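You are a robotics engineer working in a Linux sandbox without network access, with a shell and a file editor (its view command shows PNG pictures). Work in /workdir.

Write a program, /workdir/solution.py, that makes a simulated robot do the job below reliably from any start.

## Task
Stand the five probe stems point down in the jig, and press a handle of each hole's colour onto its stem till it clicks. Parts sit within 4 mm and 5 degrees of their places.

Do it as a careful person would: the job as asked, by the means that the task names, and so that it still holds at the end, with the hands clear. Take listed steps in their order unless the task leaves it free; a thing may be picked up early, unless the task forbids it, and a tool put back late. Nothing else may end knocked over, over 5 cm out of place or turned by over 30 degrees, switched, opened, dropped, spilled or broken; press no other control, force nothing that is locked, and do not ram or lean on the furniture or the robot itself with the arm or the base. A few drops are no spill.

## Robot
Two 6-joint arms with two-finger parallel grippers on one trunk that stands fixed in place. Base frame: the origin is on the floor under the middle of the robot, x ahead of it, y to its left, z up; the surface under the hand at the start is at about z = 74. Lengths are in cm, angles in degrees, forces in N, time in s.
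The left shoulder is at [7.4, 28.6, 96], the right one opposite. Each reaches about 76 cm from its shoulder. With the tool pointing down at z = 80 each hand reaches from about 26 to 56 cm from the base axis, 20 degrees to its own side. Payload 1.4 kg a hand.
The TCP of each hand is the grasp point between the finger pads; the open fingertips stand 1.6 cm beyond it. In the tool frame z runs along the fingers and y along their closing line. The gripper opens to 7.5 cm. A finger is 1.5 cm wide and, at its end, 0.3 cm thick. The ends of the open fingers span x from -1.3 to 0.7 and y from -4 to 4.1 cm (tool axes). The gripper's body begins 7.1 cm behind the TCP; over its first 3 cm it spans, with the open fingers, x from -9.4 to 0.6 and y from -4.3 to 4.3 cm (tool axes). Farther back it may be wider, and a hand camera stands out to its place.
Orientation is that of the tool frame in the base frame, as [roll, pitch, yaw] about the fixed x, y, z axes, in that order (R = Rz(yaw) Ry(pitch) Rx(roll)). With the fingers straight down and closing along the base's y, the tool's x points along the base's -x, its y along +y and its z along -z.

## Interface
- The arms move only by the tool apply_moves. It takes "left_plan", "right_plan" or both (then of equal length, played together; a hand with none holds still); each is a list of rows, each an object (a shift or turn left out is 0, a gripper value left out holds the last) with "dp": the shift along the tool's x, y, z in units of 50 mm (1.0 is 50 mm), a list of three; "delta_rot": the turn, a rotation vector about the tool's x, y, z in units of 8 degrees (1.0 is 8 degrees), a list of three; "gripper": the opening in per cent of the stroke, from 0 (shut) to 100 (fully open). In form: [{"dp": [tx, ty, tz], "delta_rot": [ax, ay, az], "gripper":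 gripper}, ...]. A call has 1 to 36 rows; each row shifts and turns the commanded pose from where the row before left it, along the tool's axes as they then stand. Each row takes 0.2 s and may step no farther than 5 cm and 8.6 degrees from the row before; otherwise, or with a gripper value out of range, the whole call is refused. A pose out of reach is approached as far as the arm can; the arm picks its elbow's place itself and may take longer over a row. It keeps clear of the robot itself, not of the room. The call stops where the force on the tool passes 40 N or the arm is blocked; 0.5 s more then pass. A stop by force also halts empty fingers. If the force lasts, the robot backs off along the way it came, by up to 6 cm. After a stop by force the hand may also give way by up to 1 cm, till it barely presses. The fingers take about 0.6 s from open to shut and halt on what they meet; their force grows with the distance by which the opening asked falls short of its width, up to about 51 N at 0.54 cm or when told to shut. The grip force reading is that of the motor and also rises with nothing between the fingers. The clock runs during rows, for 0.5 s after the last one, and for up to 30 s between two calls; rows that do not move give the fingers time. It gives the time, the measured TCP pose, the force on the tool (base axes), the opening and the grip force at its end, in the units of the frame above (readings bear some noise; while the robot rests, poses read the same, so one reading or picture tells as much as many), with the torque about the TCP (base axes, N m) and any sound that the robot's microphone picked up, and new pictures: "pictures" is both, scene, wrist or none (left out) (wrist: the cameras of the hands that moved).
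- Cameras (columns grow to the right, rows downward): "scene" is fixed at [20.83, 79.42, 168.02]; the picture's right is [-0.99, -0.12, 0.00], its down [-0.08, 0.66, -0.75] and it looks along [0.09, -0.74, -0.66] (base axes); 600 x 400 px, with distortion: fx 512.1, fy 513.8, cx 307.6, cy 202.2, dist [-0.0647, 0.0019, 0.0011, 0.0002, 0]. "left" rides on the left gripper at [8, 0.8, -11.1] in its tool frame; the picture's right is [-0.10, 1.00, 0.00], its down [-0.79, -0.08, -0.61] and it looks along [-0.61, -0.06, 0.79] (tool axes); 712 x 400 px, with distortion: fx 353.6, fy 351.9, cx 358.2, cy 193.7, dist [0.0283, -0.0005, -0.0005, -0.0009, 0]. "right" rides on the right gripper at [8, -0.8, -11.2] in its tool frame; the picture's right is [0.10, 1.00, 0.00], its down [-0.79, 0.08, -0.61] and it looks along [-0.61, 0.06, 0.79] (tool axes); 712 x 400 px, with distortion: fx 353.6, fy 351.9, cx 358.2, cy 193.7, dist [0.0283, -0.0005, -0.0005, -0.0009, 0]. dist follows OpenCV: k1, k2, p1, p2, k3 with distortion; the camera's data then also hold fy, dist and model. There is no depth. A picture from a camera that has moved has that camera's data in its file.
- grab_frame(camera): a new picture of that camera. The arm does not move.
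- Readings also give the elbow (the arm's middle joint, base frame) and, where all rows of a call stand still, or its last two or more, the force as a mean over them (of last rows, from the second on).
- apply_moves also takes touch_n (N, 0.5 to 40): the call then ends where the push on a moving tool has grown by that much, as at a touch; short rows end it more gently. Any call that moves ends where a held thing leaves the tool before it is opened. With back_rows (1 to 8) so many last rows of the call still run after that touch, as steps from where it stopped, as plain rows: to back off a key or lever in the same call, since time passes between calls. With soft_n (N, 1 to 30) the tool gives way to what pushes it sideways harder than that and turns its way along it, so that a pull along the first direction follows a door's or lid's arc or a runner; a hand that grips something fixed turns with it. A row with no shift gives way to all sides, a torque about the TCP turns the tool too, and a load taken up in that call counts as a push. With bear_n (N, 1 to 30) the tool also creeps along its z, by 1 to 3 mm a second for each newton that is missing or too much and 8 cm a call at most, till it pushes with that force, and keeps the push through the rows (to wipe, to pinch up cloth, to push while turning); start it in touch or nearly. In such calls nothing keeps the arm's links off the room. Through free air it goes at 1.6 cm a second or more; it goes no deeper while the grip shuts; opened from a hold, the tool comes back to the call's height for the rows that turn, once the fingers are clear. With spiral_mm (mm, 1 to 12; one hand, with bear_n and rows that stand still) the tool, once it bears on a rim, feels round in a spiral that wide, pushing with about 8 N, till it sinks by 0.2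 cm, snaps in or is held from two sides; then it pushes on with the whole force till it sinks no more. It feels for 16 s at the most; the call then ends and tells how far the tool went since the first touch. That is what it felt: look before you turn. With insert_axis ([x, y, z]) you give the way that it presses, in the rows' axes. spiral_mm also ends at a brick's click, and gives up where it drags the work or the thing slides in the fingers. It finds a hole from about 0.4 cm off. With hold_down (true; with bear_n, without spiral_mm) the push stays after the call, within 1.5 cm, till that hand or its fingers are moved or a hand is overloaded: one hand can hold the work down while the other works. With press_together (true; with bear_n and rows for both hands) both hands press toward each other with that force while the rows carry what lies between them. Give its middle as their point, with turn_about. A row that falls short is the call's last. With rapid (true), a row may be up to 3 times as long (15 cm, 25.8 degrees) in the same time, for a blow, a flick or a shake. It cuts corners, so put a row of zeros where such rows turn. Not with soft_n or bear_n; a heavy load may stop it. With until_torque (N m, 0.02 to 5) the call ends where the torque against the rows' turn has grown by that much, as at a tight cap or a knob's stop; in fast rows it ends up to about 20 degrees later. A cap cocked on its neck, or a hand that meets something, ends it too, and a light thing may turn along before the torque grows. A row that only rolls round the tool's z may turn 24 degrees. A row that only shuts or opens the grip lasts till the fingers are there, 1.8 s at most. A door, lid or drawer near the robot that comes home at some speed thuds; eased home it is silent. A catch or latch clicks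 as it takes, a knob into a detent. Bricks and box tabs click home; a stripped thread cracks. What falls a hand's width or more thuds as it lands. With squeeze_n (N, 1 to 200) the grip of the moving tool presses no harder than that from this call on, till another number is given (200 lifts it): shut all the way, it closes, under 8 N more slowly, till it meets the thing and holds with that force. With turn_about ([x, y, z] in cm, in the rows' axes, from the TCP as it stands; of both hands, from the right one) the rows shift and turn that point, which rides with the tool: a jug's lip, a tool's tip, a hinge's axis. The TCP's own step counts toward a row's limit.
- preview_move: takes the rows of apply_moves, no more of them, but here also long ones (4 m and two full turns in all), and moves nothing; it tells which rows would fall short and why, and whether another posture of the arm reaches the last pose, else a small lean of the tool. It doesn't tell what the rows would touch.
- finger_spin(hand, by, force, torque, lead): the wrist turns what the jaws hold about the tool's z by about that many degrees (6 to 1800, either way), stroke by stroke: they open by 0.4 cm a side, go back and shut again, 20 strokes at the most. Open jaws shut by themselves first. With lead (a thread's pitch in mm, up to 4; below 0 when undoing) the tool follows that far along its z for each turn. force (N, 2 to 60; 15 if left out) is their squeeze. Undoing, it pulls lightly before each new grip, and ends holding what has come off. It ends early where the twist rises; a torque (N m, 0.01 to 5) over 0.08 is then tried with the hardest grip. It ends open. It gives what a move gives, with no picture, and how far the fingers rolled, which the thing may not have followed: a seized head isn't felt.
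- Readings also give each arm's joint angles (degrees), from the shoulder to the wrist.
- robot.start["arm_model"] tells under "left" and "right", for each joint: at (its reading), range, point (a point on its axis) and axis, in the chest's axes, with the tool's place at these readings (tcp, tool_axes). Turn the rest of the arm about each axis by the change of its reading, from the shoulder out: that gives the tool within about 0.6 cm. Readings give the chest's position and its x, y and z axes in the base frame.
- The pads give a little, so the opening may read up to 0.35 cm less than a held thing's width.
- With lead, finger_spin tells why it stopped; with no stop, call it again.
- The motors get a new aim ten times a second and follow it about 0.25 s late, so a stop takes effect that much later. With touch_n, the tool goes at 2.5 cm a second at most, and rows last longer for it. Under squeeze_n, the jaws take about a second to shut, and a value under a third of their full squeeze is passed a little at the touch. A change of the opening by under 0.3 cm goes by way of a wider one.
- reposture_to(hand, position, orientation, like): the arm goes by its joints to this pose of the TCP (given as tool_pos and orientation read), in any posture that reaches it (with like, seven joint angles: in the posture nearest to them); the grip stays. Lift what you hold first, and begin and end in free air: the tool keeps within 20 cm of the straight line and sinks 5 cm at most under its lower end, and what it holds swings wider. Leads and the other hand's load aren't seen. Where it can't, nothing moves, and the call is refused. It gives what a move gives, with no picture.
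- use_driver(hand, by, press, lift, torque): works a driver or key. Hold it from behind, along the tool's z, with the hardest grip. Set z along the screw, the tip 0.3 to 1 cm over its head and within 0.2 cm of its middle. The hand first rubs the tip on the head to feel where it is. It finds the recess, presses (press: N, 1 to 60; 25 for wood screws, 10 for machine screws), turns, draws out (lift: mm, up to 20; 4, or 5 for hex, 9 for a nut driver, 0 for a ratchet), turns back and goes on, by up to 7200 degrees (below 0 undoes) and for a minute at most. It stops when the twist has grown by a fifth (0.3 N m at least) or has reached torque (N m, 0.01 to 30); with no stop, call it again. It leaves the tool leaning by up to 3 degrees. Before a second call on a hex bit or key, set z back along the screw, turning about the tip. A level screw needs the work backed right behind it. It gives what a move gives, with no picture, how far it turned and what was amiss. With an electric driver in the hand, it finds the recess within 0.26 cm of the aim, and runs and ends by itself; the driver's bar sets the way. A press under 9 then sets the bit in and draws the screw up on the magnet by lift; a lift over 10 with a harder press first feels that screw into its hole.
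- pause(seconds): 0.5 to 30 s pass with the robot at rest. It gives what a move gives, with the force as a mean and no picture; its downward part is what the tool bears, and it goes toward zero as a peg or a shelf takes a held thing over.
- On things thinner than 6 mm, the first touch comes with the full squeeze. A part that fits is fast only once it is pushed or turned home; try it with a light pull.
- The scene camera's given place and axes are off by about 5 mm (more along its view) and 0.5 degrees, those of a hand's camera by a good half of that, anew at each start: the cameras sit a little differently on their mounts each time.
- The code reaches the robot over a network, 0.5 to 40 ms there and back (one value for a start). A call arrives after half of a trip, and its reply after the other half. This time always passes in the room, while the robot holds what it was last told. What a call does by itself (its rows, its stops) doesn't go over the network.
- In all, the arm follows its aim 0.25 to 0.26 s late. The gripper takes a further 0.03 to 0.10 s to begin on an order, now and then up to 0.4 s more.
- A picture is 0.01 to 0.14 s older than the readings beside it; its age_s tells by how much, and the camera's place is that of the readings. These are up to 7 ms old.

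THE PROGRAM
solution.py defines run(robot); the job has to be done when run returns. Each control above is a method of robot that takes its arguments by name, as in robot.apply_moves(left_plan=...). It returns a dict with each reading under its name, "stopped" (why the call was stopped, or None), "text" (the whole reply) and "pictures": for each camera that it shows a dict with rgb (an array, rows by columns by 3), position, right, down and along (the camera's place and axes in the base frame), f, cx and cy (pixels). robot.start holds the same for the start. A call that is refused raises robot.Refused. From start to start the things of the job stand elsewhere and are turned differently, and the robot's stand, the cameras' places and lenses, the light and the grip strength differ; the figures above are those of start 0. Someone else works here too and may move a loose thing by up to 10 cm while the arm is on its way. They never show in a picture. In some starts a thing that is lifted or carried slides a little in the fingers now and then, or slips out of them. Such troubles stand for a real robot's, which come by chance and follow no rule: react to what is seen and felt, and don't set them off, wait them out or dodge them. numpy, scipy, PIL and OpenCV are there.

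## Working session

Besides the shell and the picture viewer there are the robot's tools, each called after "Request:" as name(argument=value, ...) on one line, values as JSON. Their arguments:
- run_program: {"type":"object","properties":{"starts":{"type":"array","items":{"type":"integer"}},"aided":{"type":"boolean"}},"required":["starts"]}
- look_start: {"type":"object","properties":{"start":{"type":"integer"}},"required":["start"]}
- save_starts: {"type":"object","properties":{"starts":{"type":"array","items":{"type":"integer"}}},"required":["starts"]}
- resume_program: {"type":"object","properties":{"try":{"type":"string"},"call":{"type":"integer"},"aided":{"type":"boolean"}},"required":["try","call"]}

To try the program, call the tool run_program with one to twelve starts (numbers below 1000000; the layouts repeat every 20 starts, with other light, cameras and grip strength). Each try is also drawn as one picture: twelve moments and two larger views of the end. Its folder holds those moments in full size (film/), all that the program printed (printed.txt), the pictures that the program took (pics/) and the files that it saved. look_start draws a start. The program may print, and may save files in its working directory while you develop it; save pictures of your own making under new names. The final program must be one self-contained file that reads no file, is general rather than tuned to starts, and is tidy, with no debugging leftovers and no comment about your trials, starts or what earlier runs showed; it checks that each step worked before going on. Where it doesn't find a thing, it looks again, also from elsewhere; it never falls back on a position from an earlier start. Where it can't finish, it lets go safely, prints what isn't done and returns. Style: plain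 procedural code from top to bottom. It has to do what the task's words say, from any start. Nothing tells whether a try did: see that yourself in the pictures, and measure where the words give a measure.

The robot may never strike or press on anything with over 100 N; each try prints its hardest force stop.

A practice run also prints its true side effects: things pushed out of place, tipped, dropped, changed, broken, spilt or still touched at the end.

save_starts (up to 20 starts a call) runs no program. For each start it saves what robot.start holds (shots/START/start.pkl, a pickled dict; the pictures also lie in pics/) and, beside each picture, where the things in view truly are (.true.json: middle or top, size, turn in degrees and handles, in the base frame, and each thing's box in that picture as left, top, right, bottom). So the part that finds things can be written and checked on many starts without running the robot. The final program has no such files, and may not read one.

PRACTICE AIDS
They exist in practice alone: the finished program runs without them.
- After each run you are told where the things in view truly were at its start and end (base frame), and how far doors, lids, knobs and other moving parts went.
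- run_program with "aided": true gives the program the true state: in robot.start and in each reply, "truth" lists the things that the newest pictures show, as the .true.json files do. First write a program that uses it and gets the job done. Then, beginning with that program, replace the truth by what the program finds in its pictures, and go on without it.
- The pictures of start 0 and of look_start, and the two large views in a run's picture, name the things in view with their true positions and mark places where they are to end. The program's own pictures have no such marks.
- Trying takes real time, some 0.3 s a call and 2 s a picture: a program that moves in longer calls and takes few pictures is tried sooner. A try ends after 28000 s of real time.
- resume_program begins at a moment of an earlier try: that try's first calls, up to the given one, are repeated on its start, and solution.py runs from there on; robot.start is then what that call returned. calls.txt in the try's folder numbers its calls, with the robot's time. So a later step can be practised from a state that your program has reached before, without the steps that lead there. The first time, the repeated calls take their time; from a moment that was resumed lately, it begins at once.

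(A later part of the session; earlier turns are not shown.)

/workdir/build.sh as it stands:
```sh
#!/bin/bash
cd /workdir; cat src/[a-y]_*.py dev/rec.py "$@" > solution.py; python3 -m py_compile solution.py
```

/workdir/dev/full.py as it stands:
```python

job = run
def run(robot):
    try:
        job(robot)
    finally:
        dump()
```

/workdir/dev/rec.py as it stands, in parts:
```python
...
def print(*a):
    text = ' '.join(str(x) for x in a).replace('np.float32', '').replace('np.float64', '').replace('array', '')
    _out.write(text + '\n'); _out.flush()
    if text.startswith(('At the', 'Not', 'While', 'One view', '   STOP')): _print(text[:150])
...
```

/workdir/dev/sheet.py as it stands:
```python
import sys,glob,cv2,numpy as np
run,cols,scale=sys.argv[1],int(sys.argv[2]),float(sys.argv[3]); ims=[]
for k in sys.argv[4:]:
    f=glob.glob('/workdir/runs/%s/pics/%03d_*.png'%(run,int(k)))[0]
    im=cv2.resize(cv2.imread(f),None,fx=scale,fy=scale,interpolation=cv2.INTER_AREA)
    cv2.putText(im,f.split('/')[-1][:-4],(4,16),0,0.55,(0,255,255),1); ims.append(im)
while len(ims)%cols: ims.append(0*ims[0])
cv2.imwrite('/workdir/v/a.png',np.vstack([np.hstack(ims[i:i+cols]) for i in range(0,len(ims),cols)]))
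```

Request:
run_program(starts=[86414,301,70703,918205,44448,6009,532111,27713,80816,399917,1459,715075])

```text
start 86414: the program ran to its end; ended at 819 s after 518 calls; force stops 0; side effects: none; picture: runs/041_start86414/film.png
truly, at the start (base frame, cm): probe stem middle [27.3, -20.6, 76.6], turned 119.0 degrees; probe stem middle [30.6, -19.0, 76.6], turned 119.0 degrees; probe stem middle [33.8, -17.4, 76.6], turned 119.0 degrees; probe stem middle [36.7, -15.3, 76.6], turned 119.0 degrees; probe stem middle [40.0, -13.7, 76.6], turned 119.0 degrees; red handle middle [35.4, 10.1, 75.7], turned 85.0 degrees; yellow handle middle [28.2, 9.9, 75.7], turned 85.0 degrees; green handle middle [39.0, 10.1, 75.7], turned 85.0 degrees; blue handle middle [24.6, 9.8, 75.7], turned 85.0 degrees; black handle middle [31.8, 10.0, 75.7], turned 85.0 degrees; handle board middle [31.8, 10.0, 74.5], turned -89.0 degrees; stem rest middle [33.7, -17.2, 75.4], turned -61.0 degrees; red hose plug middle [25.2, 24.9, 74.7], turned 90.0 degrees; blue hose plug middle [33.8, 24.9, 74.7], turned 90.0 degrees; yellow hose plug middle [29.5, 28.9, 74.7], turned 90.0 degrees; green hose plug middle [38.1, 28.9, 74.7], turned 90.0 degrees
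truly, at the end (base frame, cm): probe stem middle [47.9, 0.0, 84.9], turned -171.0 degrees; probe stem middle [47.9, -9.5, 84.9], turned -159.0 degrees; probe stem middle [47.9, 4.9, 84.9], turned -166.0 degrees; probe stem middle [47.9, 9.5, 84.9], turned -164.0 degrees; probe stem middle [48.1, -4.9, 84.9], turned -165.0 degrees; red handle middle [47.7, 9.4, 95.7], turned 154.0 degrees; yellow handle middle [47.7, 5.0, 95.7], turned -168.0 degrees; green handle middle [47.7, 0.0, 95.7], turned 157.0 degrees; blue handle middle [48.3, -4.9, 95.7], turned -164.0 degrees; black handle middle [47.9, -9.4, 95.7], turned -161.0 degrees; blue hose plug middle [33.8, 24.9, 74.7], turned 90.0 degrees; stem rest middle [33.4, -17.4, 75.4], turned -60.0 degrees; handle board middle [32.2, 9.0, 74.5], turned -87.0 degrees
All five probes stand in the jig, and each handle has clicked.

start 301: the program ran to its end; ended at 778 s after 485 calls; force stops 0; side effects: none; picture: runs/041_start301/film.png
truly, at the start (base frame, cm): probe stem middle [27.8, -26.6, 76.6], turned 107.0 degrees; probe stem middle [31.3, -25.8, 76.6], turned 107.0 degrees; probe stem middle [34.8, -24.9, 76.6], turned 107.0 degrees; probe stem middle [38.2, -23.4, 76.6], turned 107.0 degrees; probe stem middle [41.6, -22.5, 76.6], turned 107.0 degrees; red handle middle [36.8, 4.2, 75.7], turned 76.0 degrees; yellow handle middle [29.7, 5.2, 75.7], turned 76.0 degrees; green handle middle [40.4, 3.7, 75.7], turned 76.0 degrees; blue handle middle [26.1, 5.7, 75.7], turned 76.0 degrees; black handle middle [33.2, 4.7, 75.7], turned 76.0 degrees; handle board middle [33.2, 4.7, 74.5], turned -98.0 degrees; stem rest middle [34.8, -24.7, 75.4], turned -73.0 degrees; red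 hose plug middle [25.2, 14.9, 74.7], turned 90.0 degrees; blue hose plug middle [33.8, 14.9, 74.7], turned 90.0 degrees; yellow hose plug middle [29.5, 18.9, 74.7], turned 90.0 degrees; green hose plug middle [38.1, 18.9, 74.7], turned 90.0 degrees
truly, at the end (base frame, cm): probe stem middle [48.1, -19.6, 84.9], turned -158.0 degrees; probe stem middle [47.9, -14.9, 84.9], turned -174.0 degrees; probe stem middle [48.1, -10.0, 84.9], turned -165.0 degrees; probe stem middle [47.9, -5.2, 84.9], turned -176.0 degrees; probe stem middle [47.9, -0.5, 84.9], turned -164.0 degrees; red handle middle [47.8, -0.7, 95.7], turned -158.0 degrees; yellow handle middle [47.6, -5.1, 95.7], turned -176.0 degrees; green handle middle [48.3, -10.1, 95.7], turned -153.0 degrees; blue handle middle [47.6, -14.9, 95.7], turned -173.0 degrees; black handle middle [48.2, -19.6, 95.7], turned -132.0 degrees; yellow hose plug middle [29.5, 18.9, 74.7], turned 90.0 degrees; stem rest middle [34.4, -24.8, 75.4], turned -73.0 degrees; red hose plug middle [25.2, 14.9, 74.7], turned 90.0 degrees; blue hose plug middle [33.8, 14.9, 74.7], turned 90.0 degrees; green hose plug middle [38.1, 18.9, 74.7], turned 90.0 degrees; handle board middle [33.5, 4.7, 74.5], turned -95.0 degrees
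All five probes stand in the jig, and each handle has clicked.

start 70703: the program ran to its end; ended at 768 s after 475 calls; force stops 0; side effects: none; picture: runs/041_start70703/film.png
truly, at the start (base frame, cm): probe stem middle [30.2, -19.1, 76.6], turned 99.0 degrees; probe stem middle [33.8, -18.7, 76.6], turned 99.0 degrees; probe stem middle [37.4, -18.3, 76.6], turned 99.0 degrees; probe stem middle [40.9, -17.4, 76.6], turned 99.0 degrees; probe stem middle [44.5, -17.0, 76.6], turned 99.0 degrees; red handle middle [40.3, 3.6, 75.7], turned 91.0 degrees; yellow handle middle [33.1, 2.6, 75.7], turned 91.0 degrees; green handle middle [43.8, 4.1, 75.7], turned 91.0 degrees; blue handle middle [29.6, 2.1, 75.7], turned 91.0 degrees; black handle middle [36.7, 3.1, 75.7], turned 91.0 degrees; handle board middle [36.7, 3.1, 74.5], turned -82.0 degrees; red hose plug middle [30.2, 14.9, 74.7], turned 90.0 degrees; stem rest middle [37.4, -18.1, 75.4], turned -81.0 degrees; blue hose plug middle [38.8, 14.9, 74.7], turned 90.0 degrees; yellow hose plug middle [34.5, 18.9, 74.7], turned 90.0 degrees; green hose plug middle [43.1, 18.9, 74.7], turned 90.0 degrees
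truly, at the end (base frame, cm): probe stem middle [53.0, -19.5, 84.9], turned -159.0 degrees; probe stem middle [53.1, -14.8, 84.9], turned -164.0 degrees; probe stem middle [52.9, -9.9, 84.9], turned -165.0 degrees; probe stem middle [52.9, -5.3, 84.9], turned -165.0 degrees; probe stem middle [52.9, -0.3, 84.9], turned -160.0 degrees; red handle middle [52.7, -0.2, 95.7], turned -150.0 degrees; yellow handle middle [52.8, -5.5, 95.7], turned -168.0 degrees; green handle middle [52.7, -9.7, 95.7], turned -147.0 degrees; blue handle middle [53.3, -14.8, 95.7], turned -179.0 degrees; black handle middle [52.9, -19.3, 95.7], turned -159.0 degrees; yellow hose plug middle [34.5, 18.9, 74.7], turned 90.0 degrees; red hose plug middle [30.2, 14.9, 74.7], turned 90.0 degrees; stem rest middle [37.1, -18.2, 75.4], turned -81.0 degrees; blue hose plug middle [38.8, 14.9, 74.7], turned 90.0 degrees; green hose plug middle [43.1, 18.9, 74.7], turned 90.0 degrees; handle board middle [37.1, 3.1, 74.5], turned -80.0 degrees
All five probes stand in the jig, and each handle has clicked.

start 918205: the program ran to its end; ended at 793 s after 488 calls; force stops 0; side effects: none; picture: runs/041_start918205/film.png
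truly, at the start (base frame, cm): probe stem middle [25.8, -10.9, 76.6], turned 86.0 degrees; probe stem middle [29.4, -11.3, 76.6], turned 86.0 degrees; probe stem middle [33.0, -11.7, 76.6], turned 86.0 degrees; probe stem middle [36.6, -11.6, 76.6], turned 86.0 degrees; probe stem middle [40.2, -12.0, 76.6], turned 86.0 degrees; red handle middle [36.8, 7.8, 75.7], turned 78.0 degrees; yellow handle middle [29.6, 8.6, 75.7], turned 78.0 degrees; green handle middle [40.4, 7.5, 75.7], turned 78.0 degrees; blue handle middle [26.0, 9.0, 75.7], turned 78.0 degrees; black handle middle [33.2, 8.2, 75.7], turned 78.0 degrees; stem rest middle [33.0, -11.5, 75.4], turned -94.0 degrees; handle board middle [33.2, 8.2, 74.5], turned -96.0 degrees; blue hose plug middle [33.8, 24.9, 74.7], turned 90.0 degrees; yellow hose plug middle [29.5, 28.9, 74.7], turned 90.0 degrees; green hose plug middle [38.1, 28.9, 74.7], turned 90.0 degrees
truly, at the end (base frame, cm): probe stem middle [47.9, -4.7, 84.9], turned -164.0 degrees; probe stem middle [48.0, -9.5, 84.9], turned -159.0 degrees; probe stem middle [48.1, -0.1, 84.9], turned -167.0 degrees; probe stem middle [47.9, 9.5, 84.9], turned -163.0 degrees; probe stem middle [47.9, 4.8, 84.9], turned -153.0 degrees; red handle middle [47.7, 9.3, 95.7], turned 165.0 degrees; yellow handle middle [47.6, 4.8, 95.7], turned -170.0 degrees; green handle middle [48.2, -0.2, 95.7], turned -152.0 degrees; blue handle middle [47.8, -4.6, 95.7], turned -175.0 degrees; black handle middle [48.0, -9.4, 95.7], turned -160.0 degrees; stem rest middle [32.9, -11.5, 75.4], turned -94.0 degrees; handle board middle [33.0, 8.3, 74.5], turned -94.0 degrees
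All five probes stand in the jig, and each handle has clicked.

start 44448: the program ran to its end; ended at 819 s after 501 calls; force stops 0; side effects: none; picture: runs/041_start44448/film.png
truly, at the start (base frame, cm): probe stem middle [31.3, -0.9, 76.6], turned 90.0 degrees; probe stem middle [34.9, -1.2, 76.6], turned 90.0 degrees; probe stem middle [38.5, -1.4, 76.6], turned 90.0 degrees; probe stem middle [42.1, -1.0, 76.6], turned 90.0 degrees; probe stem middle [45.7, -1.2, 76.6], turned 90.0 degrees; red handle middle [40.6, 20.1, 75.7], turned 81.0 degrees; yellow handle middle [33.5, 20.4, 75.7], turned 81.0 degrees; green handle middle [44.2, 20.0, 75.7], turned 81.0 degrees; blue handle middle [29.9, 20.5, 75.7], turned 81.0 degrees; black handle middle [37.0, 20.2, 75.7], turned 81.0 degrees; stem rest middle [38.5, -1.2, 75.4], turned -90.0 degrees; handle board middle [37.0, 20.2, 74.5], turned -92.0 degrees; red hose plug middle [30.2, 29.9, 74.7], turned 90.0 degrees; blue hose plug middle [38.8, 29.9, 74.7], turned 90.0 degrees; yellow hose plug middle [34.5, 33.9, 74.7], turned 90.0 degrees; green hose plug middle [43.1, 33.9, 74.7], turned 90.0 degrees
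truly, at the end (base frame, cm): probe stem middle [52.9, 0.3, 84.9], turned -159.0 degrees; probe stem middle [53.1, -4.6, 84.9], turned -158.0 degrees; probe stem middle [52.9, 5.0, 84.9], turned -153.0 degrees; probe stem middle [52.9, 9.7, 84.9], turned -157.0 degrees; probe stem middle [52.9, 14.5, 84.9], turned -150.0 degrees; red handle middle [52.8, 14.3, 95.7], turned -169.0 degrees; yellow handle middle [52.8, 9.6, 95.7], turned 170.0 degrees; green handle middle [52.7, 5.1, 95.7], turned -173.0 degrees; blue handle middle [52.8, 0.4, 95.7], turned -172.0 degrees; black handle middle [53.1, -4.5, 95.7], turned 163.0 degrees; red hose plug middle [30.2, 29.9, 74.7], turned 90.0 degrees; yellow hose plug middle [34.5, 33.9, 74.7], turned 90.0 degrees; blue hose plug middle [38.8, 29.9, 74.7], turned 90.0 degrees; handle board middle [39.0, 19.0, 74.5], turned -90.0 degrees; green hose plug middle [43.1, 33.9, 74.7], turned 90.0 degrees; stem rest middle [38.1, -1.3, 75.4], turned -89.0 degrees
At the red hole: the part slipped out of the left hand.
All five probes stand in the jig, and each handle has clicked.

start 6009: the program ran to its end; ended at 785 s after 485 calls; force stops 0; side effects: none; picture: runs/041_start6009/film.png
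truly, at the start (base frame, cm): probe stem middle [30.8, -15.2, 76.6], turned 95.0 degrees; probe stem middle [34.4, -15.1, 76.6], turned 95.0 degrees; probe stem middle [38.0, -15.0, 76.6], turned 95.0 degrees; probe stem middle [41.6, -14.3, 76.6], turned 95.0 degrees; probe stem middle [45.2, -14.2, 76.6], turned 95.0 degrees; red handle middle [42.0, 5.8, 75.7], turned 65.0 degrees; yellow handle middle [35.2, 8.2, 75.7], turned 65.0 degrees; green handle middle [45.4, 4.6, 75.7], turned 65.0 degrees; blue handle middle [31.8, 9.3, 75.7], turned 65.0 degrees; black handle middle [38.6, 7.0, 75.7], turned 65.0 degrees; handle board middle [38.6, 7.0, 74.5], turned -109.0 degrees; red hose plug middle [30.2, 19.9, 74.7], turned 90.0 degrees; blue hose plug middle [38.8, 19.9, 74.7], turned 90.0 degrees; yellow hose plug middle [34.5, 23.9, 74.7], turned 90.0 degrees; green hose plug middle [43.1, 23.9, 74.7], turned 90.0 degrees; stem rest middle [38.0, -14.8, 75.4], turned -85.0 degrees
truly, at the end (base frame, cm): probe stem middle [52.9, -14.7, 84.9], turned -160.0 degrees; probe stem middle [52.9, -9.9, 84.9], turned -161.0 degrees; probe stem middle [53.0, -0.1, 84.9], turned -164.0 degrees; probe stem middle [52.9, 4.5, 84.9], turned -162.0 degrees; red handle middle [52.8, 4.3, 95.7], turned 160.0 degrees; yellow handle middle [53.0, 0.1, 95.7], turned -178.0 degrees; green handle middle [53.3, -5.2, 95.7], turned 156.0 degrees; blue handle middle [52.7, -10.0, 95.7], turned -179.0 degrees; black handle middle [52.8, -14.8, 95.7], turned 166.0 degrees; stem rest middle [38.0, -14.9, 75.4], turned -86.0 degrees; handle board middle [38.6, 6.9, 74.5], turned -107.0 degrees
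All five probes stand in the jig, and each handle has clicked.

start 532111: the program ran to its end; ended at 768 s after 469 calls; force stops 0; side effects: none; picture: runs/041_start532111/film.png
truly, at the start (base frame, cm): probe stem middle [34.2, -16.1, 76.6], turned 118.0 degrees; probe stem middle [37.5, -14.6, 76.6], turned 118.0 degrees; probe stem middle [40.7, -13.1, 76.6], turned 118.0 degrees; probe stem middle [43.7, -11.0, 76.6], turned 118.0 degrees; probe stem middle [47.0, -9.5, 76.6], turned 118.0 degrees; red handle middle [42.4, 14.3, 75.7], turned 83.0 degrees; yellow handle middle [35.2, 14.5, 75.7], turned 83.0 degrees; green handle middle [46.0, 14.3, 75.7], turned 83.0 degrees; blue handle middle [31.6, 14.5, 75.7], turned 83.0 degrees; black handle middle [38.8, 14.4, 75.7], turned 83.0 degrees; stem rest middle [40.7, -12.9, 75.4], turned -62.0 degrees; handle board middle [38.8, 14.4, 74.5], turned -91.0 degrees; red hose plug middle [30.2, 29.9, 74.7], turned 90.0 degrees; blue hose plug middle [38.8, 29.9, 74.7], turned 90.0 degrees; yellow hose plug middle [34.5, 33.9, 74.7], turned 90.0 degrees; green hose plug middle [43.1, 33.9, 74.7], turned 90.0 degrees
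truly, at the end (base frame, cm): probe stem middle [53.1, -4.6, 84.9], turned -155.0 degrees; probe stem middle [53.1, 9.7, 84.9], turned -162.0 degrees; probe stem middle [52.9, 4.9, 84.9], turned -165.0 degrees; probe stem middle [52.9, 14.6, 84.9], turned -172.0 degrees; probe stem middle [53.1, 0.3, 84.9], turned -159.0 degrees; red handle middle [52.7, 14.5, 95.7], turned 170.0 degrees; yellow handle middle [53.3, 9.6, 95.7], turned 172.0 degrees; green handle middle [52.7, 4.9, 95.7], turned 159.0 degrees; blue handle middle [53.1, 0.5, 95.7], turned -172.0 degrees; black handle middle [53.2, -4.6, 95.7], turned 164.0 degrees; blue hose plug middle [38.8, 29.9, 74.7], turned 90.0 degrees; green hose plug middle [43.1, 33.9, 74.7], turned 90.0 degrees; handle board middle [40.0, 14.1, 74.5], turned -89.0 degrees; stem rest middle [40.4, -13.1, 75.4], turned -62.0 degrees
All five probes stand in the jig, and each handle has clicked.

start 27713: the program ran to its end; ended at 777 s after 494 calls; force stops 0; side effects: none; picture: runs/041_start27713/film.png
truly, at the start (base frame, cm): probe stem middle [31.1, -11.6, 76.6], turned 86.0 degrees; probe stem middle [34.6, -12.1, 76.6], turned 86.0 degrees; probe stem middle [38.2, -12.6, 76.6], turned 86.0 degrees; probe stem middle [41.8, -12.5, 76.6], turned 86.0 degrees; probe stem middle [45.4, -12.9, 76.6], turned 86.0 degrees; red handle middle [40.7, 10.7, 75.7], turned 70.0 degrees; yellow handle middle [33.7, 12.4, 75.7], turned 70.0 degrees; green handle middle [44.2, 9.9, 75.7], turned 70.0 degrees; blue handle middle [30.2, 13.3, 75.7], turned 70.0 degrees; black handle middle [37.2, 11.6, 75.7], turned 70.0 degrees; stem rest middle [38.2, -12.4, 75.4], turned -94.0 degrees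; handle board middle [37.2, 11.6, 74.5], turned -104.0 degrees; red hose plug middle [30.2, 24.9, 74.7], turned 90.0 degrees; blue hose plug middle [38.8, 24.9, 74.7], turned 90.0 degrees; yellow hose plug middle [34.5, 28.9, 74.7], turned 90.0 degrees; green hose plug middle [43.1, 28.9, 74.7], turned 90.0 degrees
truly, at the end (base frame, cm): probe stem middle [53.1, -9.5, 84.9], turned -159.0 degrees; probe stem middle [52.9, -4.7, 84.9], turned -164.0 degrees; probe stem middle [52.9, -0.2, 84.9], turned -165.0 degrees; probe stem middle [53.1, 4.8, 84.9], turned -160.0 degrees; probe stem middle [52.9, 9.5, 84.9], turned -153.0 degrees; red handle middle [52.8, 9.4, 95.7], turned 162.0 degrees; yellow handle middle [53.3, 4.7, 95.7], turned 173.0 degrees; green handle middle [52.8, -0.3, 95.7], turned 162.0 degrees; blue handle middle [52.9, -4.6, 95.7], turned 172.0 degrees; black handle middle [53.2, -9.4, 95.7], turned 159.0 degrees; red hose plug middle [30.2, 24.9, 74.7], turned 90.0 degrees; blue hose plug middle [38.8, 24.9, 74.7], turned 90.0 degrees; green hose plug middle [43.1, 28.9, 74.7], turned 90.0 degrees; stem rest middle [37.8, -12.4, 75.4], turned -95.0 degrees; handle board middle [37.3, 11.1, 74.5], turned -102.0 degrees
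All five probes stand in the jig, and each handle has clicked.

start 80816: the program ran to its end; ended at 847 s after 529 calls; force stops 0; side effects: none; picture: runs/041_start80816/film.png
truly, at the start (base frame, cm): probe stem middle [31.2, -12.2, 76.6], turned 90.0 degrees; probe stem middle [34.8, -12.4, 76.6], turned 90.0 degrees; probe stem middle [38.4, -12.6, 76.6], turned 90.0 degrees; probe stem middle [42.0, -12.2, 76.6], turned 90.0 degrees; probe stem middle [45.6, -12.4, 76.6], turned 90.0 degrees; red handle middle [42.0, 5.5, 75.7], turned 68.0 degrees; yellow handle middle [35.1, 7.5, 75.7], turned 68.0 degrees; green handle middle [45.5, 4.5, 75.7], turned 68.0 degrees; blue handle middle [31.6, 8.5, 75.7], turned 68.0 degrees; black handle middle [38.5, 6.5, 75.7], turned 68.0 degrees; red hose plug middle [30.2, 19.9, 74.7], turned 90.0 degrees; stem rest middle [38.4, -12.4, 75.4], turned -90.0 degrees; handle board middle [38.5, 6.5, 74.5], turned -106.0 degrees; blue hose plug middle [38.8, 19.9, 74.7], turned 90.0 degrees; yellow hose plug middle [34.5, 23.9, 74.7], turned 90.0 degrees; green hose plug middle [43.1, 23.9, 74.7], turned 90.0 degrees
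truly, at the end (base frame, cm): probe stem middle [53.1, -14.7, 84.9], turned -144.0 degrees; probe stem middle [53.0, -9.9, 84.9], turned -166.0 degrees; probe stem middle [52.9, -5.1, 84.9], turned -169.0 degrees; probe stem middle [52.9, 4.5, 84.9], turned -165.0 degrees; probe stem middle [52.9, -0.3, 84.9], turned -152.0 degrees; red handle middle [52.7, 4.4, 95.7], turned 161.0 degrees; yellow handle middle [52.7, -0.4, 95.7], turned 178.0 degrees; green handle middle [52.7, -5.2, 95.7], turned 170.0 degrees; blue handle middle [53.0, -10.0, 95.7], turned -162.0 degrees; black handle middle [53.2, -14.9, 95.7], turned 164.0 degrees; red hose plug middle [30.2, 19.9, 74.7], turned 90.0 degrees; yellow hose plug middle [34.5, 23.9, 74.7], turned 90.0 degrees; blue hose plug middle [38.8, 19.9, 74.7], turned 90.0 degrees; green hose plug middle [43.1, 23.9, 74.7], turned 90.0 degrees; stem rest middle [37.9, -12.4, 75.4], turned -90.0 degrees; handle board middle [38.7, 6.2, 74.5], turned -105.0 degrees
All five probes stand in the jig, and each handle has clicked.

start 399917: the program ran to its end; ended at 2396 s after 1604 calls; force stops 0; side effects: none; picture: runs/041_start399917/film.png
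truly, at the start (base frame, cm): probe stem middle [33.3, -33.1, 76.6], turned 112.0 degrees; probe stem middle [36.7, -31.9, 76.6], turned 112.0 degrees; probe stem middle [40.1, -30.8, 76.6], turned 112.0 degrees; probe stem middle [43.3, -29.1, 76.6], turned 112.0 degrees; probe stem middle [46.7, -27.9, 76.6], turned 112.0 degrees; red handle middle [42.2, -1.7, 75.7], turned 80.0 degrees; yellow handle middle [35.0, -1.2, 75.7], turned 80.0 degrees; green handle middle [45.8, -2.0, 75.7], turned 80.0 degrees; blue handle middle [31.4, -1.0, 75.7], turned 80.0 degrees; black handle middle [38.6, -1.5, 75.7], turned 80.0 degrees; stem rest middle [40.0, -30.6, 75.4], turned -68.0 degrees; yellow hose plug middle [34.5, 13.9, 74.7], turned 90.0 degrees; green hose plug middle [43.1, 13.9, 74.7], turned 90.0 degrees; red hose plug middle [30.2, 9.9, 74.7], turned 90.0 degrees; blue hose plug middle [38.8, 9.9, 74.7], turned 90.0 degrees; handle board middle [38.6, -1.5, 74.5], turned -94.0 degrees
truly, at the end (base frame, cm): probe stem middle [52.9, -19.8, 84.9], turned -166.0 degrees; probe stem middle [51.9, -21.7, 81.9], turned -147.0 degrees; probe stem middle [52.9, -5.4, 84.9], turned -167.0 degrees; probe stem middle [53.1, -14.9, 84.9], turned -167.0 degrees; probe stem middle [52.9, -10.3, 84.9], turned -159.0 degrees; red handle middle [52.7, -5.4, 95.7], turned -148.0 degrees; yellow handle middle [52.7, -10.3, 95.7], turned 178.0 degrees; green handle middle [53.2, -14.8, 95.7], turned -159.0 degrees; blue handle middle [52.8, -19.8, 95.7], turned -147.0 degrees; black handle middle [38.9, -3.6, 75.7], turned -178.0 degrees; stem rest middle [39.9, -30.6, 75.4], turned -69.0 degrees; yellow hose plug middle [34.5, 13.9, 74.7], turned 90.0 degrees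; red hose plug middle [30.2, 9.9, 74.7], turned 90.0 degrees; blue hose plug middle [38.8, 9.9, 74.7], turned 90.0 degrees; green hose plug middle [43.1, 13.9, 74.7], turned 90.0 degrees; handle board middle [38.9, -2.0, 74.5], turned -92.0 degrees
At the black hole: the black handle does not find its seat.
At the black hole: the black handle does not find its seat.
At the black hole: the black handle does not find its seat.
At the black hole: the black handle does not find its seat.
At the black hole: the black handle does not find its seat.
At the black hole: no stem is to be seen.
Not done: the black hole lacks its stem and handle.

start 1459: the program ran to its end; ended at 939 s after 616 calls; force stops 0; side effects: none; picture: runs/041_start1459/film.png
truly, at the start (base frame, cm): probe stem middle [32.3, -31.5, 76.6], turned 104.0 degrees; probe stem middle [35.8, -30.8, 76.6], turned 104.0 degrees; probe stem middle [39.4, -30.2, 76.6], turned 104.0 degrees; probe stem middle [42.8, -28.9, 76.6], turned 104.0 degrees; probe stem middle [46.3, -28.3, 76.6], turned 104.0 degrees; red handle middle [41.0, -3.9, 75.7], turned 90.0 degrees; yellow handle middle [33.8, -4.7, 75.7], turned 90.0 degrees; green handle middle [44.6, -3.5, 75.7], turned 90.0 degrees; blue handle middle [30.3, -5.1, 75.7], turned 90.0 degrees; black handle middle [37.4, -4.3, 75.7], turned 90.0 degrees; stem rest middle [39.3, -30.0, 75.4], turned -76.0 degrees; yellow hose plug middle [34.5, 13.9, 74.7], turned 90.0 degrees; green hose plug middle [43.1, 13.9, 74.7], turned 90.0 degrees; red hose plug middle [30.2, 9.9, 74.7], turned 90.0 degrees; blue hose plug middle [38.8, 9.9, 74.7], turned 90.0 degrees; handle board middle [37.4, -4.3, 74.5], turned -83.0 degrees
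truly, at the end (base frame, cm): probe stem middle [52.9, -19.8, 84.9], turned -173.0 degrees; probe stem middle [52.9, -24.7, 84.9], turned -159.0 degrees; probe stem middle [52.9, -15.1, 84.9], turned -164.0 degrees; probe stem middle [52.9, -10.2, 84.9], turned -173.0 degrees; probe stem middle [52.9, -5.4, 84.9], turned -158.0 degrees; red handle middle [52.7, -5.4, 95.7], turned -155.0 degrees; yellow handle middle [52.7, -10.1, 95.7], turned -171.0 degrees; green handle middle [52.7, -15.3, 95.7], turned -160.0 degrees; blue handle middle [52.7, -19.8, 95.7], turned -176.0 degrees; black handle middle [52.7, -24.8, 95.7], turned -153.0 degrees; stem rest middle [39.0, -30.0, 75.4], turned -77.0 degrees; yellow hose plug middle [34.5, 13.9, 74.7], turned 90.0 degrees; red hose plug middle [30.2, 9.9, 74.7], turned 90.0 degrees; blue hose plug middle [38.8, 9.9, 74.7], turned 90.0 degrees; green hose plug middle [43.1, 13.9, 74.7], turned 90.0 degrees; handle board middle [36.9, -4.1, 74.5], turned -77.0 degrees
All five probes stand in the jig, and each handle has clicked.

start 715075: the program ran to its end; ended at 790 s after 479 calls; force stops 0; side effects: none; picture: runs/041_start715075/film.png
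truly, at the start (base frame, cm): probe stem middle [24.7, -18.3, 76.6], turned 89.0 degrees; probe stem middle [28.3, -18.5, 76.6], turned 89.0 degrees; probe stem middle [31.9, -18.8, 76.6], turned 89.0 degrees; probe stem middle [35.5, -18.5, 76.6], turned 89.0 degrees; probe stem middle [39.1, -18.8, 76.6], turned 89.0 degrees; red handle middle [36.3, 9.3, 75.7], turned 116.0 degrees; yellow handle middle [30.3, 5.4, 75.7], turned 116.0 degrees; green handle middle [39.4, 11.2, 75.7], turned 116.0 degrees; blue handle middle [27.2, 3.5, 75.7], turned 116.0 degrees; black handle middle [33.3, 7.3, 75.7], turned 116.0 degrees; handle board middle [33.3, 7.3, 74.5], turned -58.0 degrees; red hose plug middle [25.2, 19.9, 74.7], turned 90.0 degrees; stem rest middle [31.9, -18.6, 75.4], turned -91.0 degrees; blue hose plug middle [33.8, 19.9, 74.7], turned 90.0 degrees; yellow hose plug middle [29.5, 23.9, 74.7], turned 90.0 degrees; green hose plug middle [38.1, 23.9, 74.7], turned 90.0 degrees
truly, at the end (base frame, cm): probe stem middle [47.9, -14.6, 84.9], turned -158.0 degrees; probe stem middle [47.9, -9.8, 84.9], turned -169.0 degrees; probe stem middle [47.9, -5.1, 84.9], turned -164.0 degrees; probe stem middle [48.1, 4.5, 84.9], turned -169.0 degrees; probe stem middle [48.1, -0.3, 84.9], turned -164.0 degrees; red handle middle [48.2, 4.4, 95.7], turned -155.0 degrees; yellow handle middle [48.3, -0.3, 95.7], turned -179.0 degrees; green handle middle [47.7, -5.1, 95.7], turned -144.0 degrees; blue handle middle [47.7, -9.7, 95.7], turned -178.0 degrees; black handle middle [47.7, -14.5, 95.7], turned -152.0 degrees; red hose plug middle [25.2, 19.9, 74.7], turned 90.0 degrees; stem rest middle [31.8, -18.7, 75.4], turned -91.0 degrees; blue hose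 plug middle [33.8, 19.9, 74.7], turned 90.0 degrees; green hose plug middle [38.1, 23.9, 74.7], turned 90.0 degrees; handle board middle [33.5, 7.3, 74.5], turned -56.0 degrees
All five probes stand in the jig, and each handle has clicked.
```

View /workdir/runs/041_start399917/film.png

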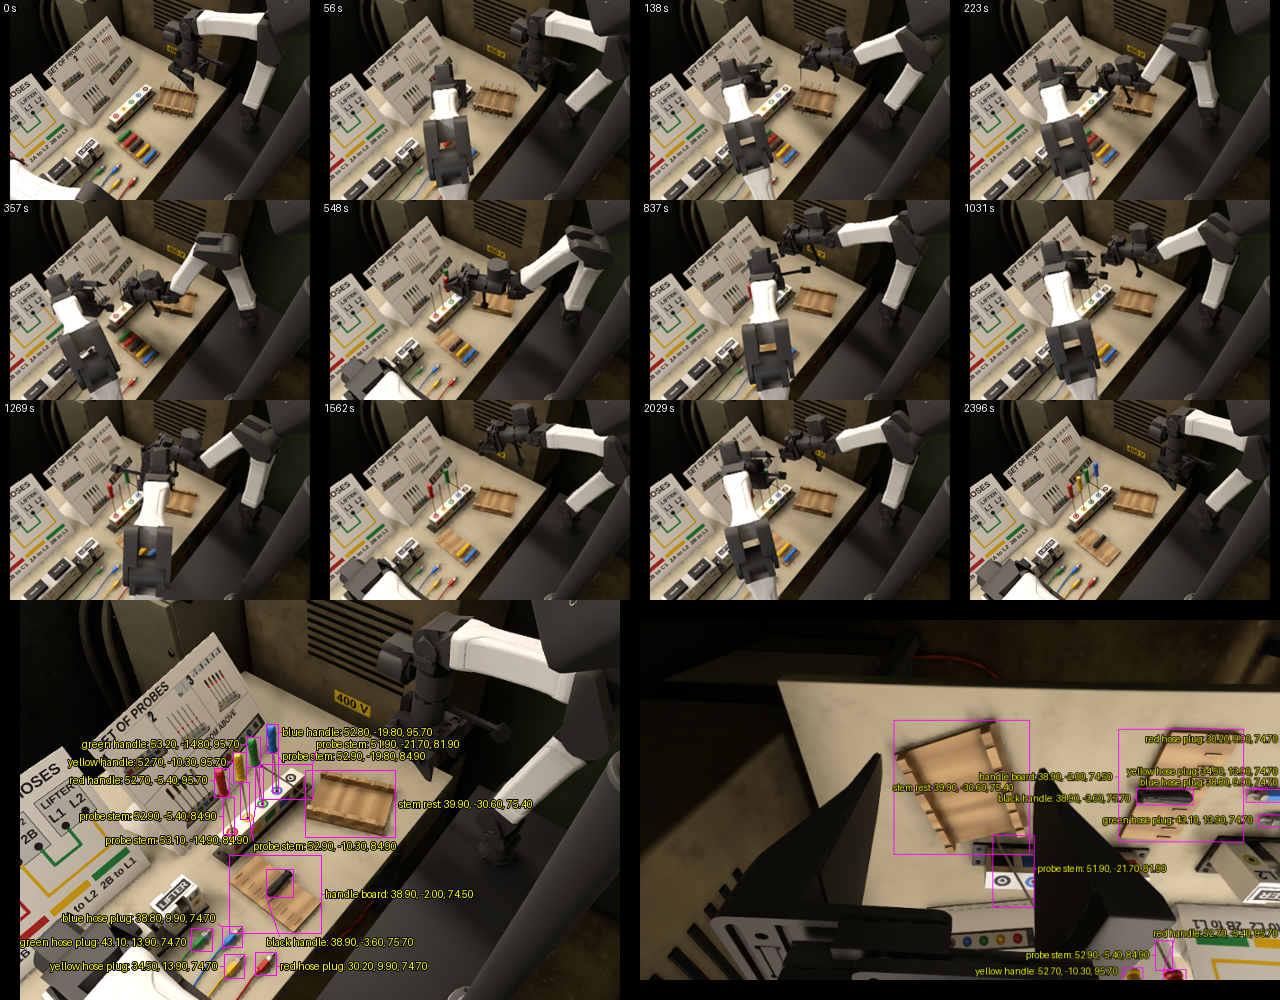

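```bash
cd /workdir; ls runs/041_start399917/pics | grep png | sort -n | sed -n '24,60p' | sed 's/.png//; s/_left/L/; s/_right/R/' | tr '\n' ' '
```

```text
058L 060L 062L 065L 067L 071R 075R 078R 082R 089R 094L 098L 103L 117L 122R 124R 128R 134R 139L 144L 148L 162L 167R 169R 173R 179R 184L 188L 193L 207L 211R 213R 217R 223R 228L 232L 236L 
```

```bash
cd /workdir && python3 dev/sheet.py 041_start399917 3 0.62 78 82 89 94 98 103 117 122 139
```

```text
(no output)
```

View /workdir/v/a.png

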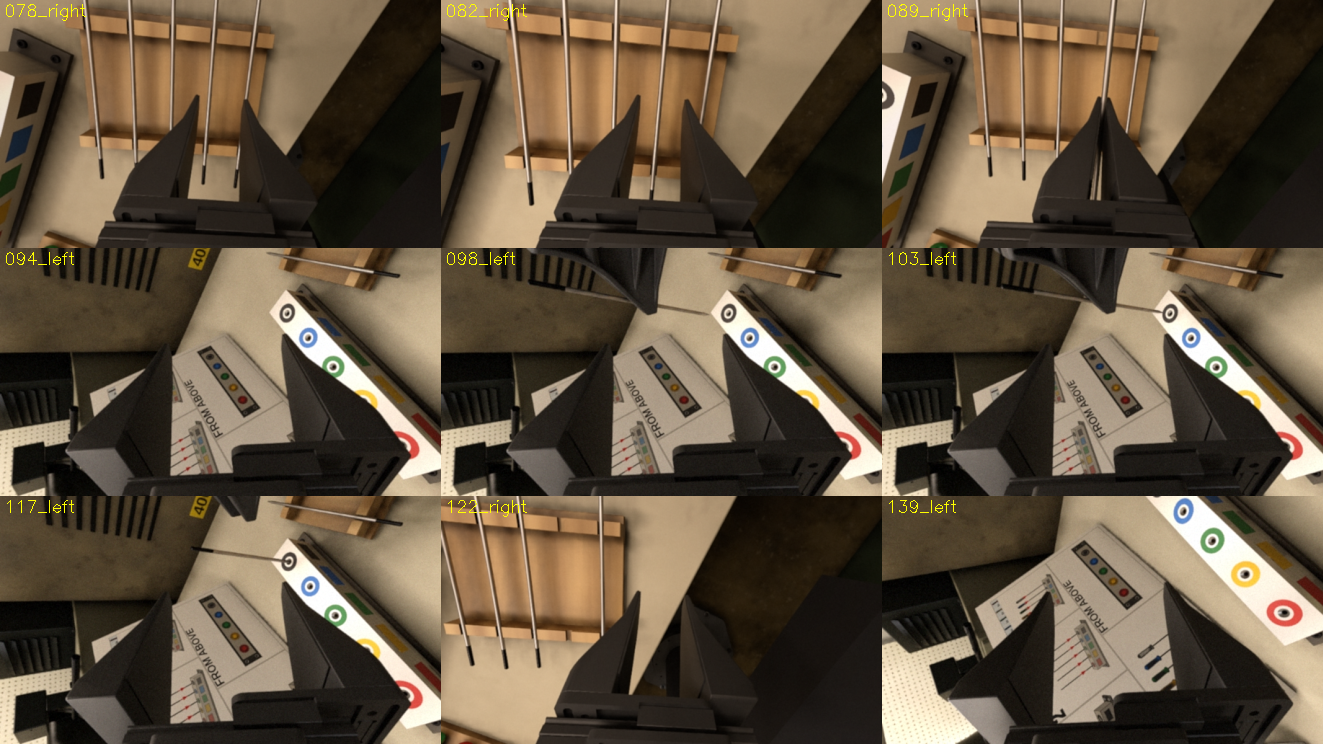

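```bash
cd /workdir && ls runs/041_start399917/pics | grep png | sort -n | sed -n '88,175p' | sed 's/.png//; s/_left/L/; s/_right/R/' | tr '\n' ' '; L=$(ls runs/041_start399917/pics | grep png | sort -n | sed -n '95,106p' | cut -d_ -f1); python3 dev/sheet.py 041_start399917 3 0.62 $L
```

```text
372L 376L 377L 378R 394L 398R 400R 403R 409R 414L 418L 422L 426L 427L 428R 442L 446L 447L 448R 461L 466L 467L 468R 482L 486L 487L 488R 503L 507L 511L 512L 513R 526L 530L 531L 532R 546L 550L 551L 552R 567L 571L 572L 573R 589L 594L 598L 602L 603L 604R 628R 631L 634R 637R 639R 644R 650R 654L 658L 662L 663L 664R 679L 685L 689L 693L 694L 695R 708L 712L 713L 714R 728L 732L 733L 734R 747L 751L 752L 753R 769L 773L 777L 778L 779R 792L 796L 797L 
```

View /workdir/v/a.png

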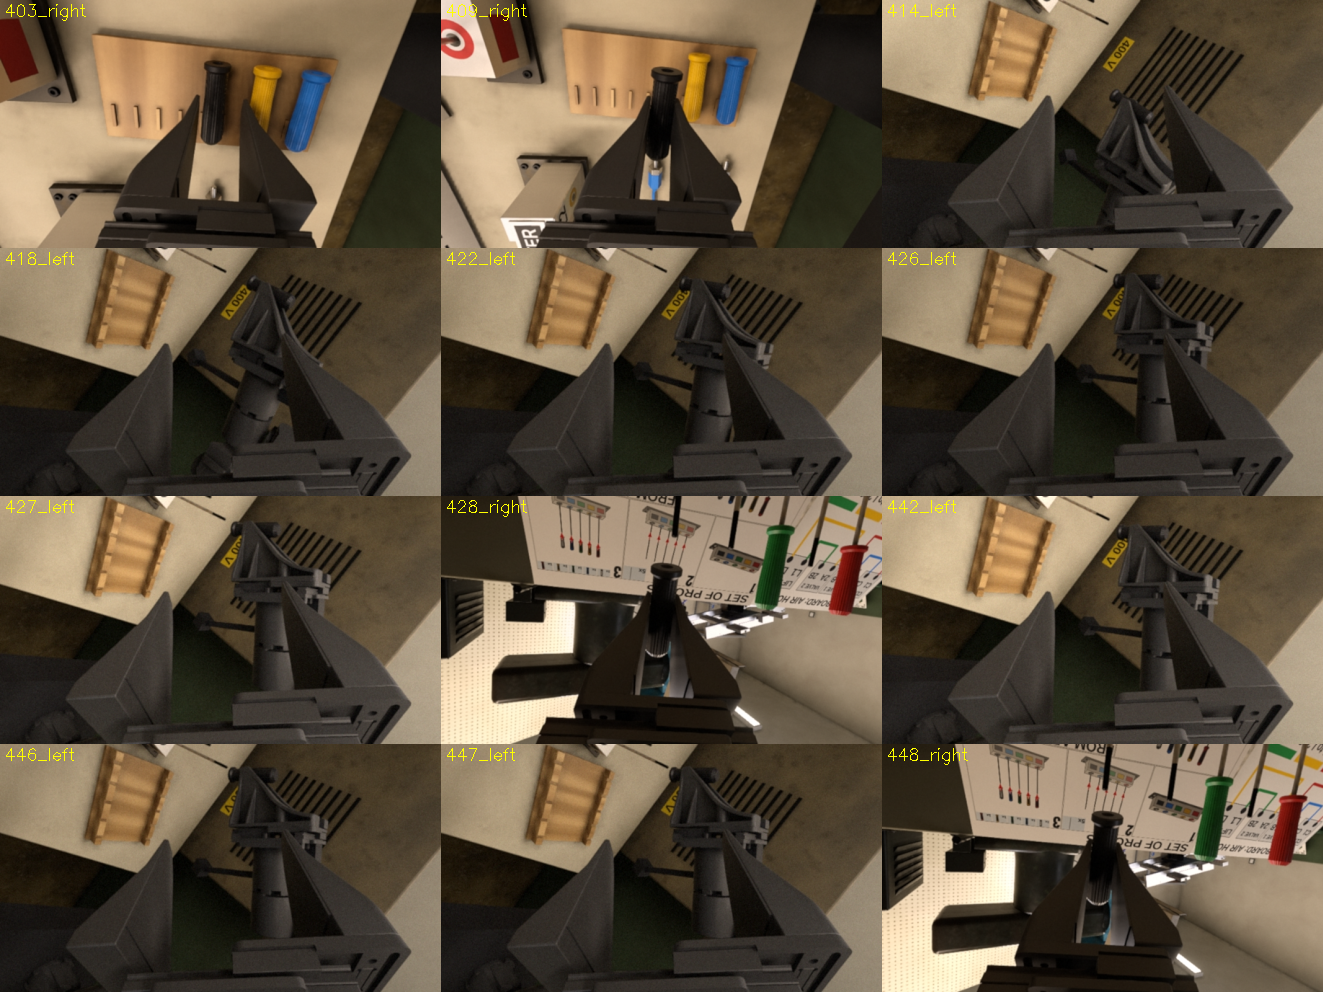

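```bash
cd /workdir && cat > dev/sheet2.py <<'E'
import sys,glob,cv2,numpy as np
run,cols,scale,box=sys.argv[1],int(sys.argv[2]),float(sys.argv[3]),eval(sys.argv[4]); ims=[]
for k in sys.argv[5:]:
    f=glob.glob('/workdir/runs/%s/pics/%03d_*.png'%(run,int(k)))[0]
    im=cv2.imread(f)[box[1]:box[3],box[0]:box[2]]; im=(255*(im/255)**0.65).astype(np.uint8)
    im=cv2.resize(im,None,fx=scale,fy=scale,interpolation=cv2.INTER_AREA)
    cv2.putText(im,f.split('/')[-1][:-4],(4,14),0,0.5,(0,0,255),1); ims.append(im)
while len(ims)%cols: ims.append(0*ims[0])
cv2.imwrite('/workdir/v/a.png',np.vstack([np.hstack(ims[i:i+cols]) for i in range(0,len(ims),cols)]))
E
L=$(ls runs/041_start399917/pics | grep png | sort -n | awk -F_ '{n=$1+0; if (n>420 && $2=="right.png" && prev==n-1) print n; prev=n}' | head -42); echo $L; python3 dev/sheet2.py 041_start399917 14 0.8 "(305,0,425,190)" $L
```

```text
428 448 468 488 513 532 552 573 604 664 695 714 734 753 779 798 817 838 897 915 933 951 976 993 1013 1032 1060 1117 1135 1154 1173 1199 1217 1233 1250 1274 1329 1346 1363 1383 1408 1427
```

View /workdir/v/a.png

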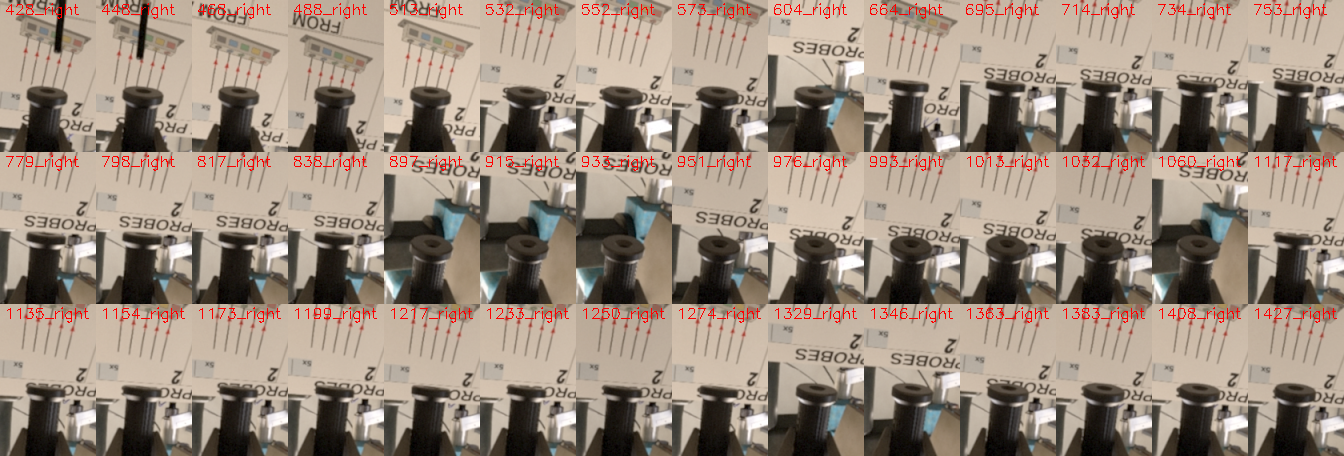

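```bash
cd /workdir && python3 dev/sheet2.py 041_start399917 3 1.4 "(230,0,540,170)" 426 442 446 461 466 482; python3 - <<'E'
import json,glob
print(open(glob.glob('/workdir/runs/041_start399917/pics/461_left.json')[0]).read()[:600])
E
grep -n "" runs/041_start399917/calls.txt | sed -n '385,425p' | cut -d: -f2 | sed 's/ s apply_moves//; s/ s grab_frame/G/' | tr '\n' ';'
```

```text
{"position": [43.32, -0.05, 116.46], "right": [0.6124, -0.372, 0.6976], "down": [-0.7901, -0.2566, 0.5568], "along": [-0.0281, -0.892, -0.4511], "f": 353.6, "cx": 358.2, "cy": 193.7, "fy": 351.9, "dist": [0.0283, -0.0005, -0.0005, -0.0009, 0], "model": "radial", "age_s": 0.126}
385 639.0;386 640.2;387 641.3;388 642.4;389 643.6;390 644.7;391 645.8;392 646.9;393 648.5;394 651.0;395 652.3;396 653.9;397 653.9G;398 655.9;399 657.0;400 658.1;401 658.2G;402 658.4G;403 658.5G;404 660.3;405 661.4;406 662.5;407 663.7;408 664.8;409 666.1;410 667.2;411 668.2;412 669.7;413 672.2;414 673.4;415 674.9;416 674.9G;417 676.6;418 677.8;419 678.9;420 678.9G;421 679.2G;422 679.2G;423 681.5;424 682.8;425 683.9;
```

View /workdir/v/a.png

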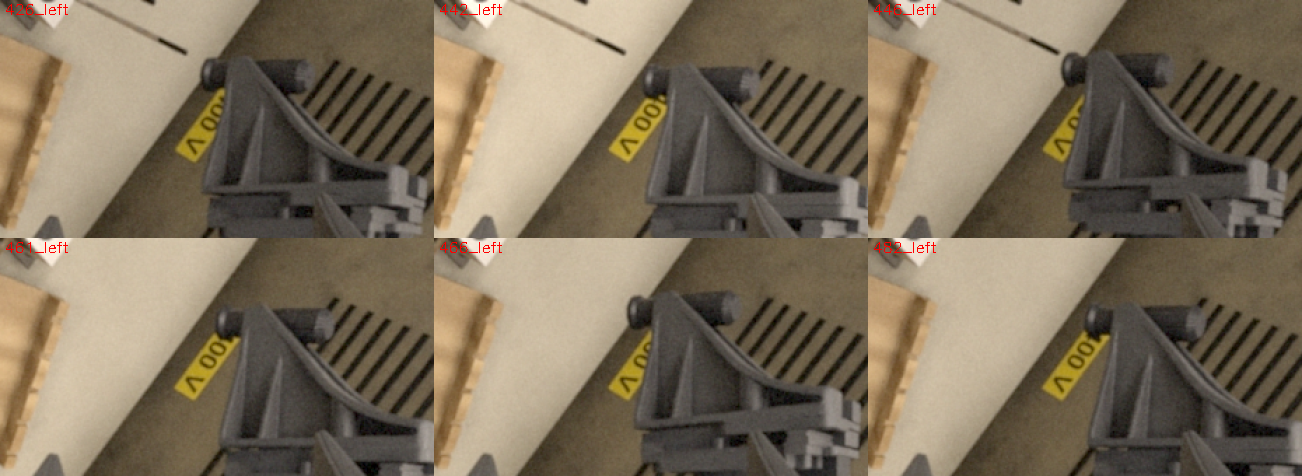

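```bash
cd /workdir && ./build.sh dev/full.py
```

```text
(no output)
```

Request:
run_program(starts=[399917])

```text
start 399917: the program ran to its end; ended at 773 s after 480 calls; force stops 0; side effects: none; picture: runs/042_start399917/film.png
truly, at the start (base frame, cm): probe stem middle [33.3, -33.1, 76.6], turned 112.0 degrees; probe stem middle [36.7, -31.9, 76.6], turned 112.0 degrees; probe stem middle [40.1, -30.8, 76.6], turned 112.0 degrees; probe stem middle [43.3, -29.1, 76.6], turned 112.0 degrees; probe stem middle [46.7, -27.9, 76.6], turned 112.0 degrees; red handle middle [42.2, -1.7, 75.7], turned 80.0 degrees; yellow handle middle [35.0, -1.2, 75.7], turned 80.0 degrees; green handle middle [45.8, -2.0, 75.7], turned 80.0 degrees; blue handle middle [31.4, -1.0, 75.7], turned 80.0 degrees; black handle middle [38.6, -1.5, 75.7], turned 80.0 degrees; stem rest middle [40.0, -30.6, 75.4], turned -68.0 degrees; yellow hose plug middle [34.5, 13.9, 74.7], turned 90.0 degrees; green hose plug middle [43.1, 13.9, 74.7], turned 90.0 degrees; red hose plug middle [30.2, 9.9, 74.7], turned 90.0 degrees; blue hose plug middle [38.8, 9.9, 74.7], turned 90.0 degrees; handle board middle [38.6, -1.5, 74.5], turned -94.0 degrees
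truly, at the end (base frame, cm): probe stem middle [52.9, -19.9, 84.9], turned -170.0 degrees; probe stem middle [53.0, -24.7, 84.9], turned -159.0 degrees; probe stem middle [52.9, -5.4, 84.9], turned -170.0 degrees; probe stem middle [53.0, -15.1, 84.9], turned -167.0 degrees; probe stem middle [52.9, -10.2, 84.9], turned -163.0 degrees; red handle middle [52.7, -5.3, 95.7], turned -147.0 degrees; yellow handle middle [52.7, -10.1, 95.7], turned 179.0 degrees; green handle middle [53.1, -15.3, 95.7], turned -160.0 degrees; blue handle middle [52.9, -19.9, 95.7], turned -176.0 degrees; black handle middle [53.1, -24.7, 95.7], turned -159.0 degrees; stem rest middle [39.5, -30.8, 75.4], turned -69.0 degrees; yellow hose plug middle [34.5, 13.9, 74.7], turned 90.0 degrees; red hose plug middle [30.2, 9.9, 74.7], turned 90.0 degrees; blue hose plug middle [38.8, 9.9, 74.7], turned 90.0 degrees; green hose plug middle [43.1, 13.9, 74.7], turned 90.0 degrees; handle board middle [38.6, -1.5, 74.5], turned -92.0 degrees
```

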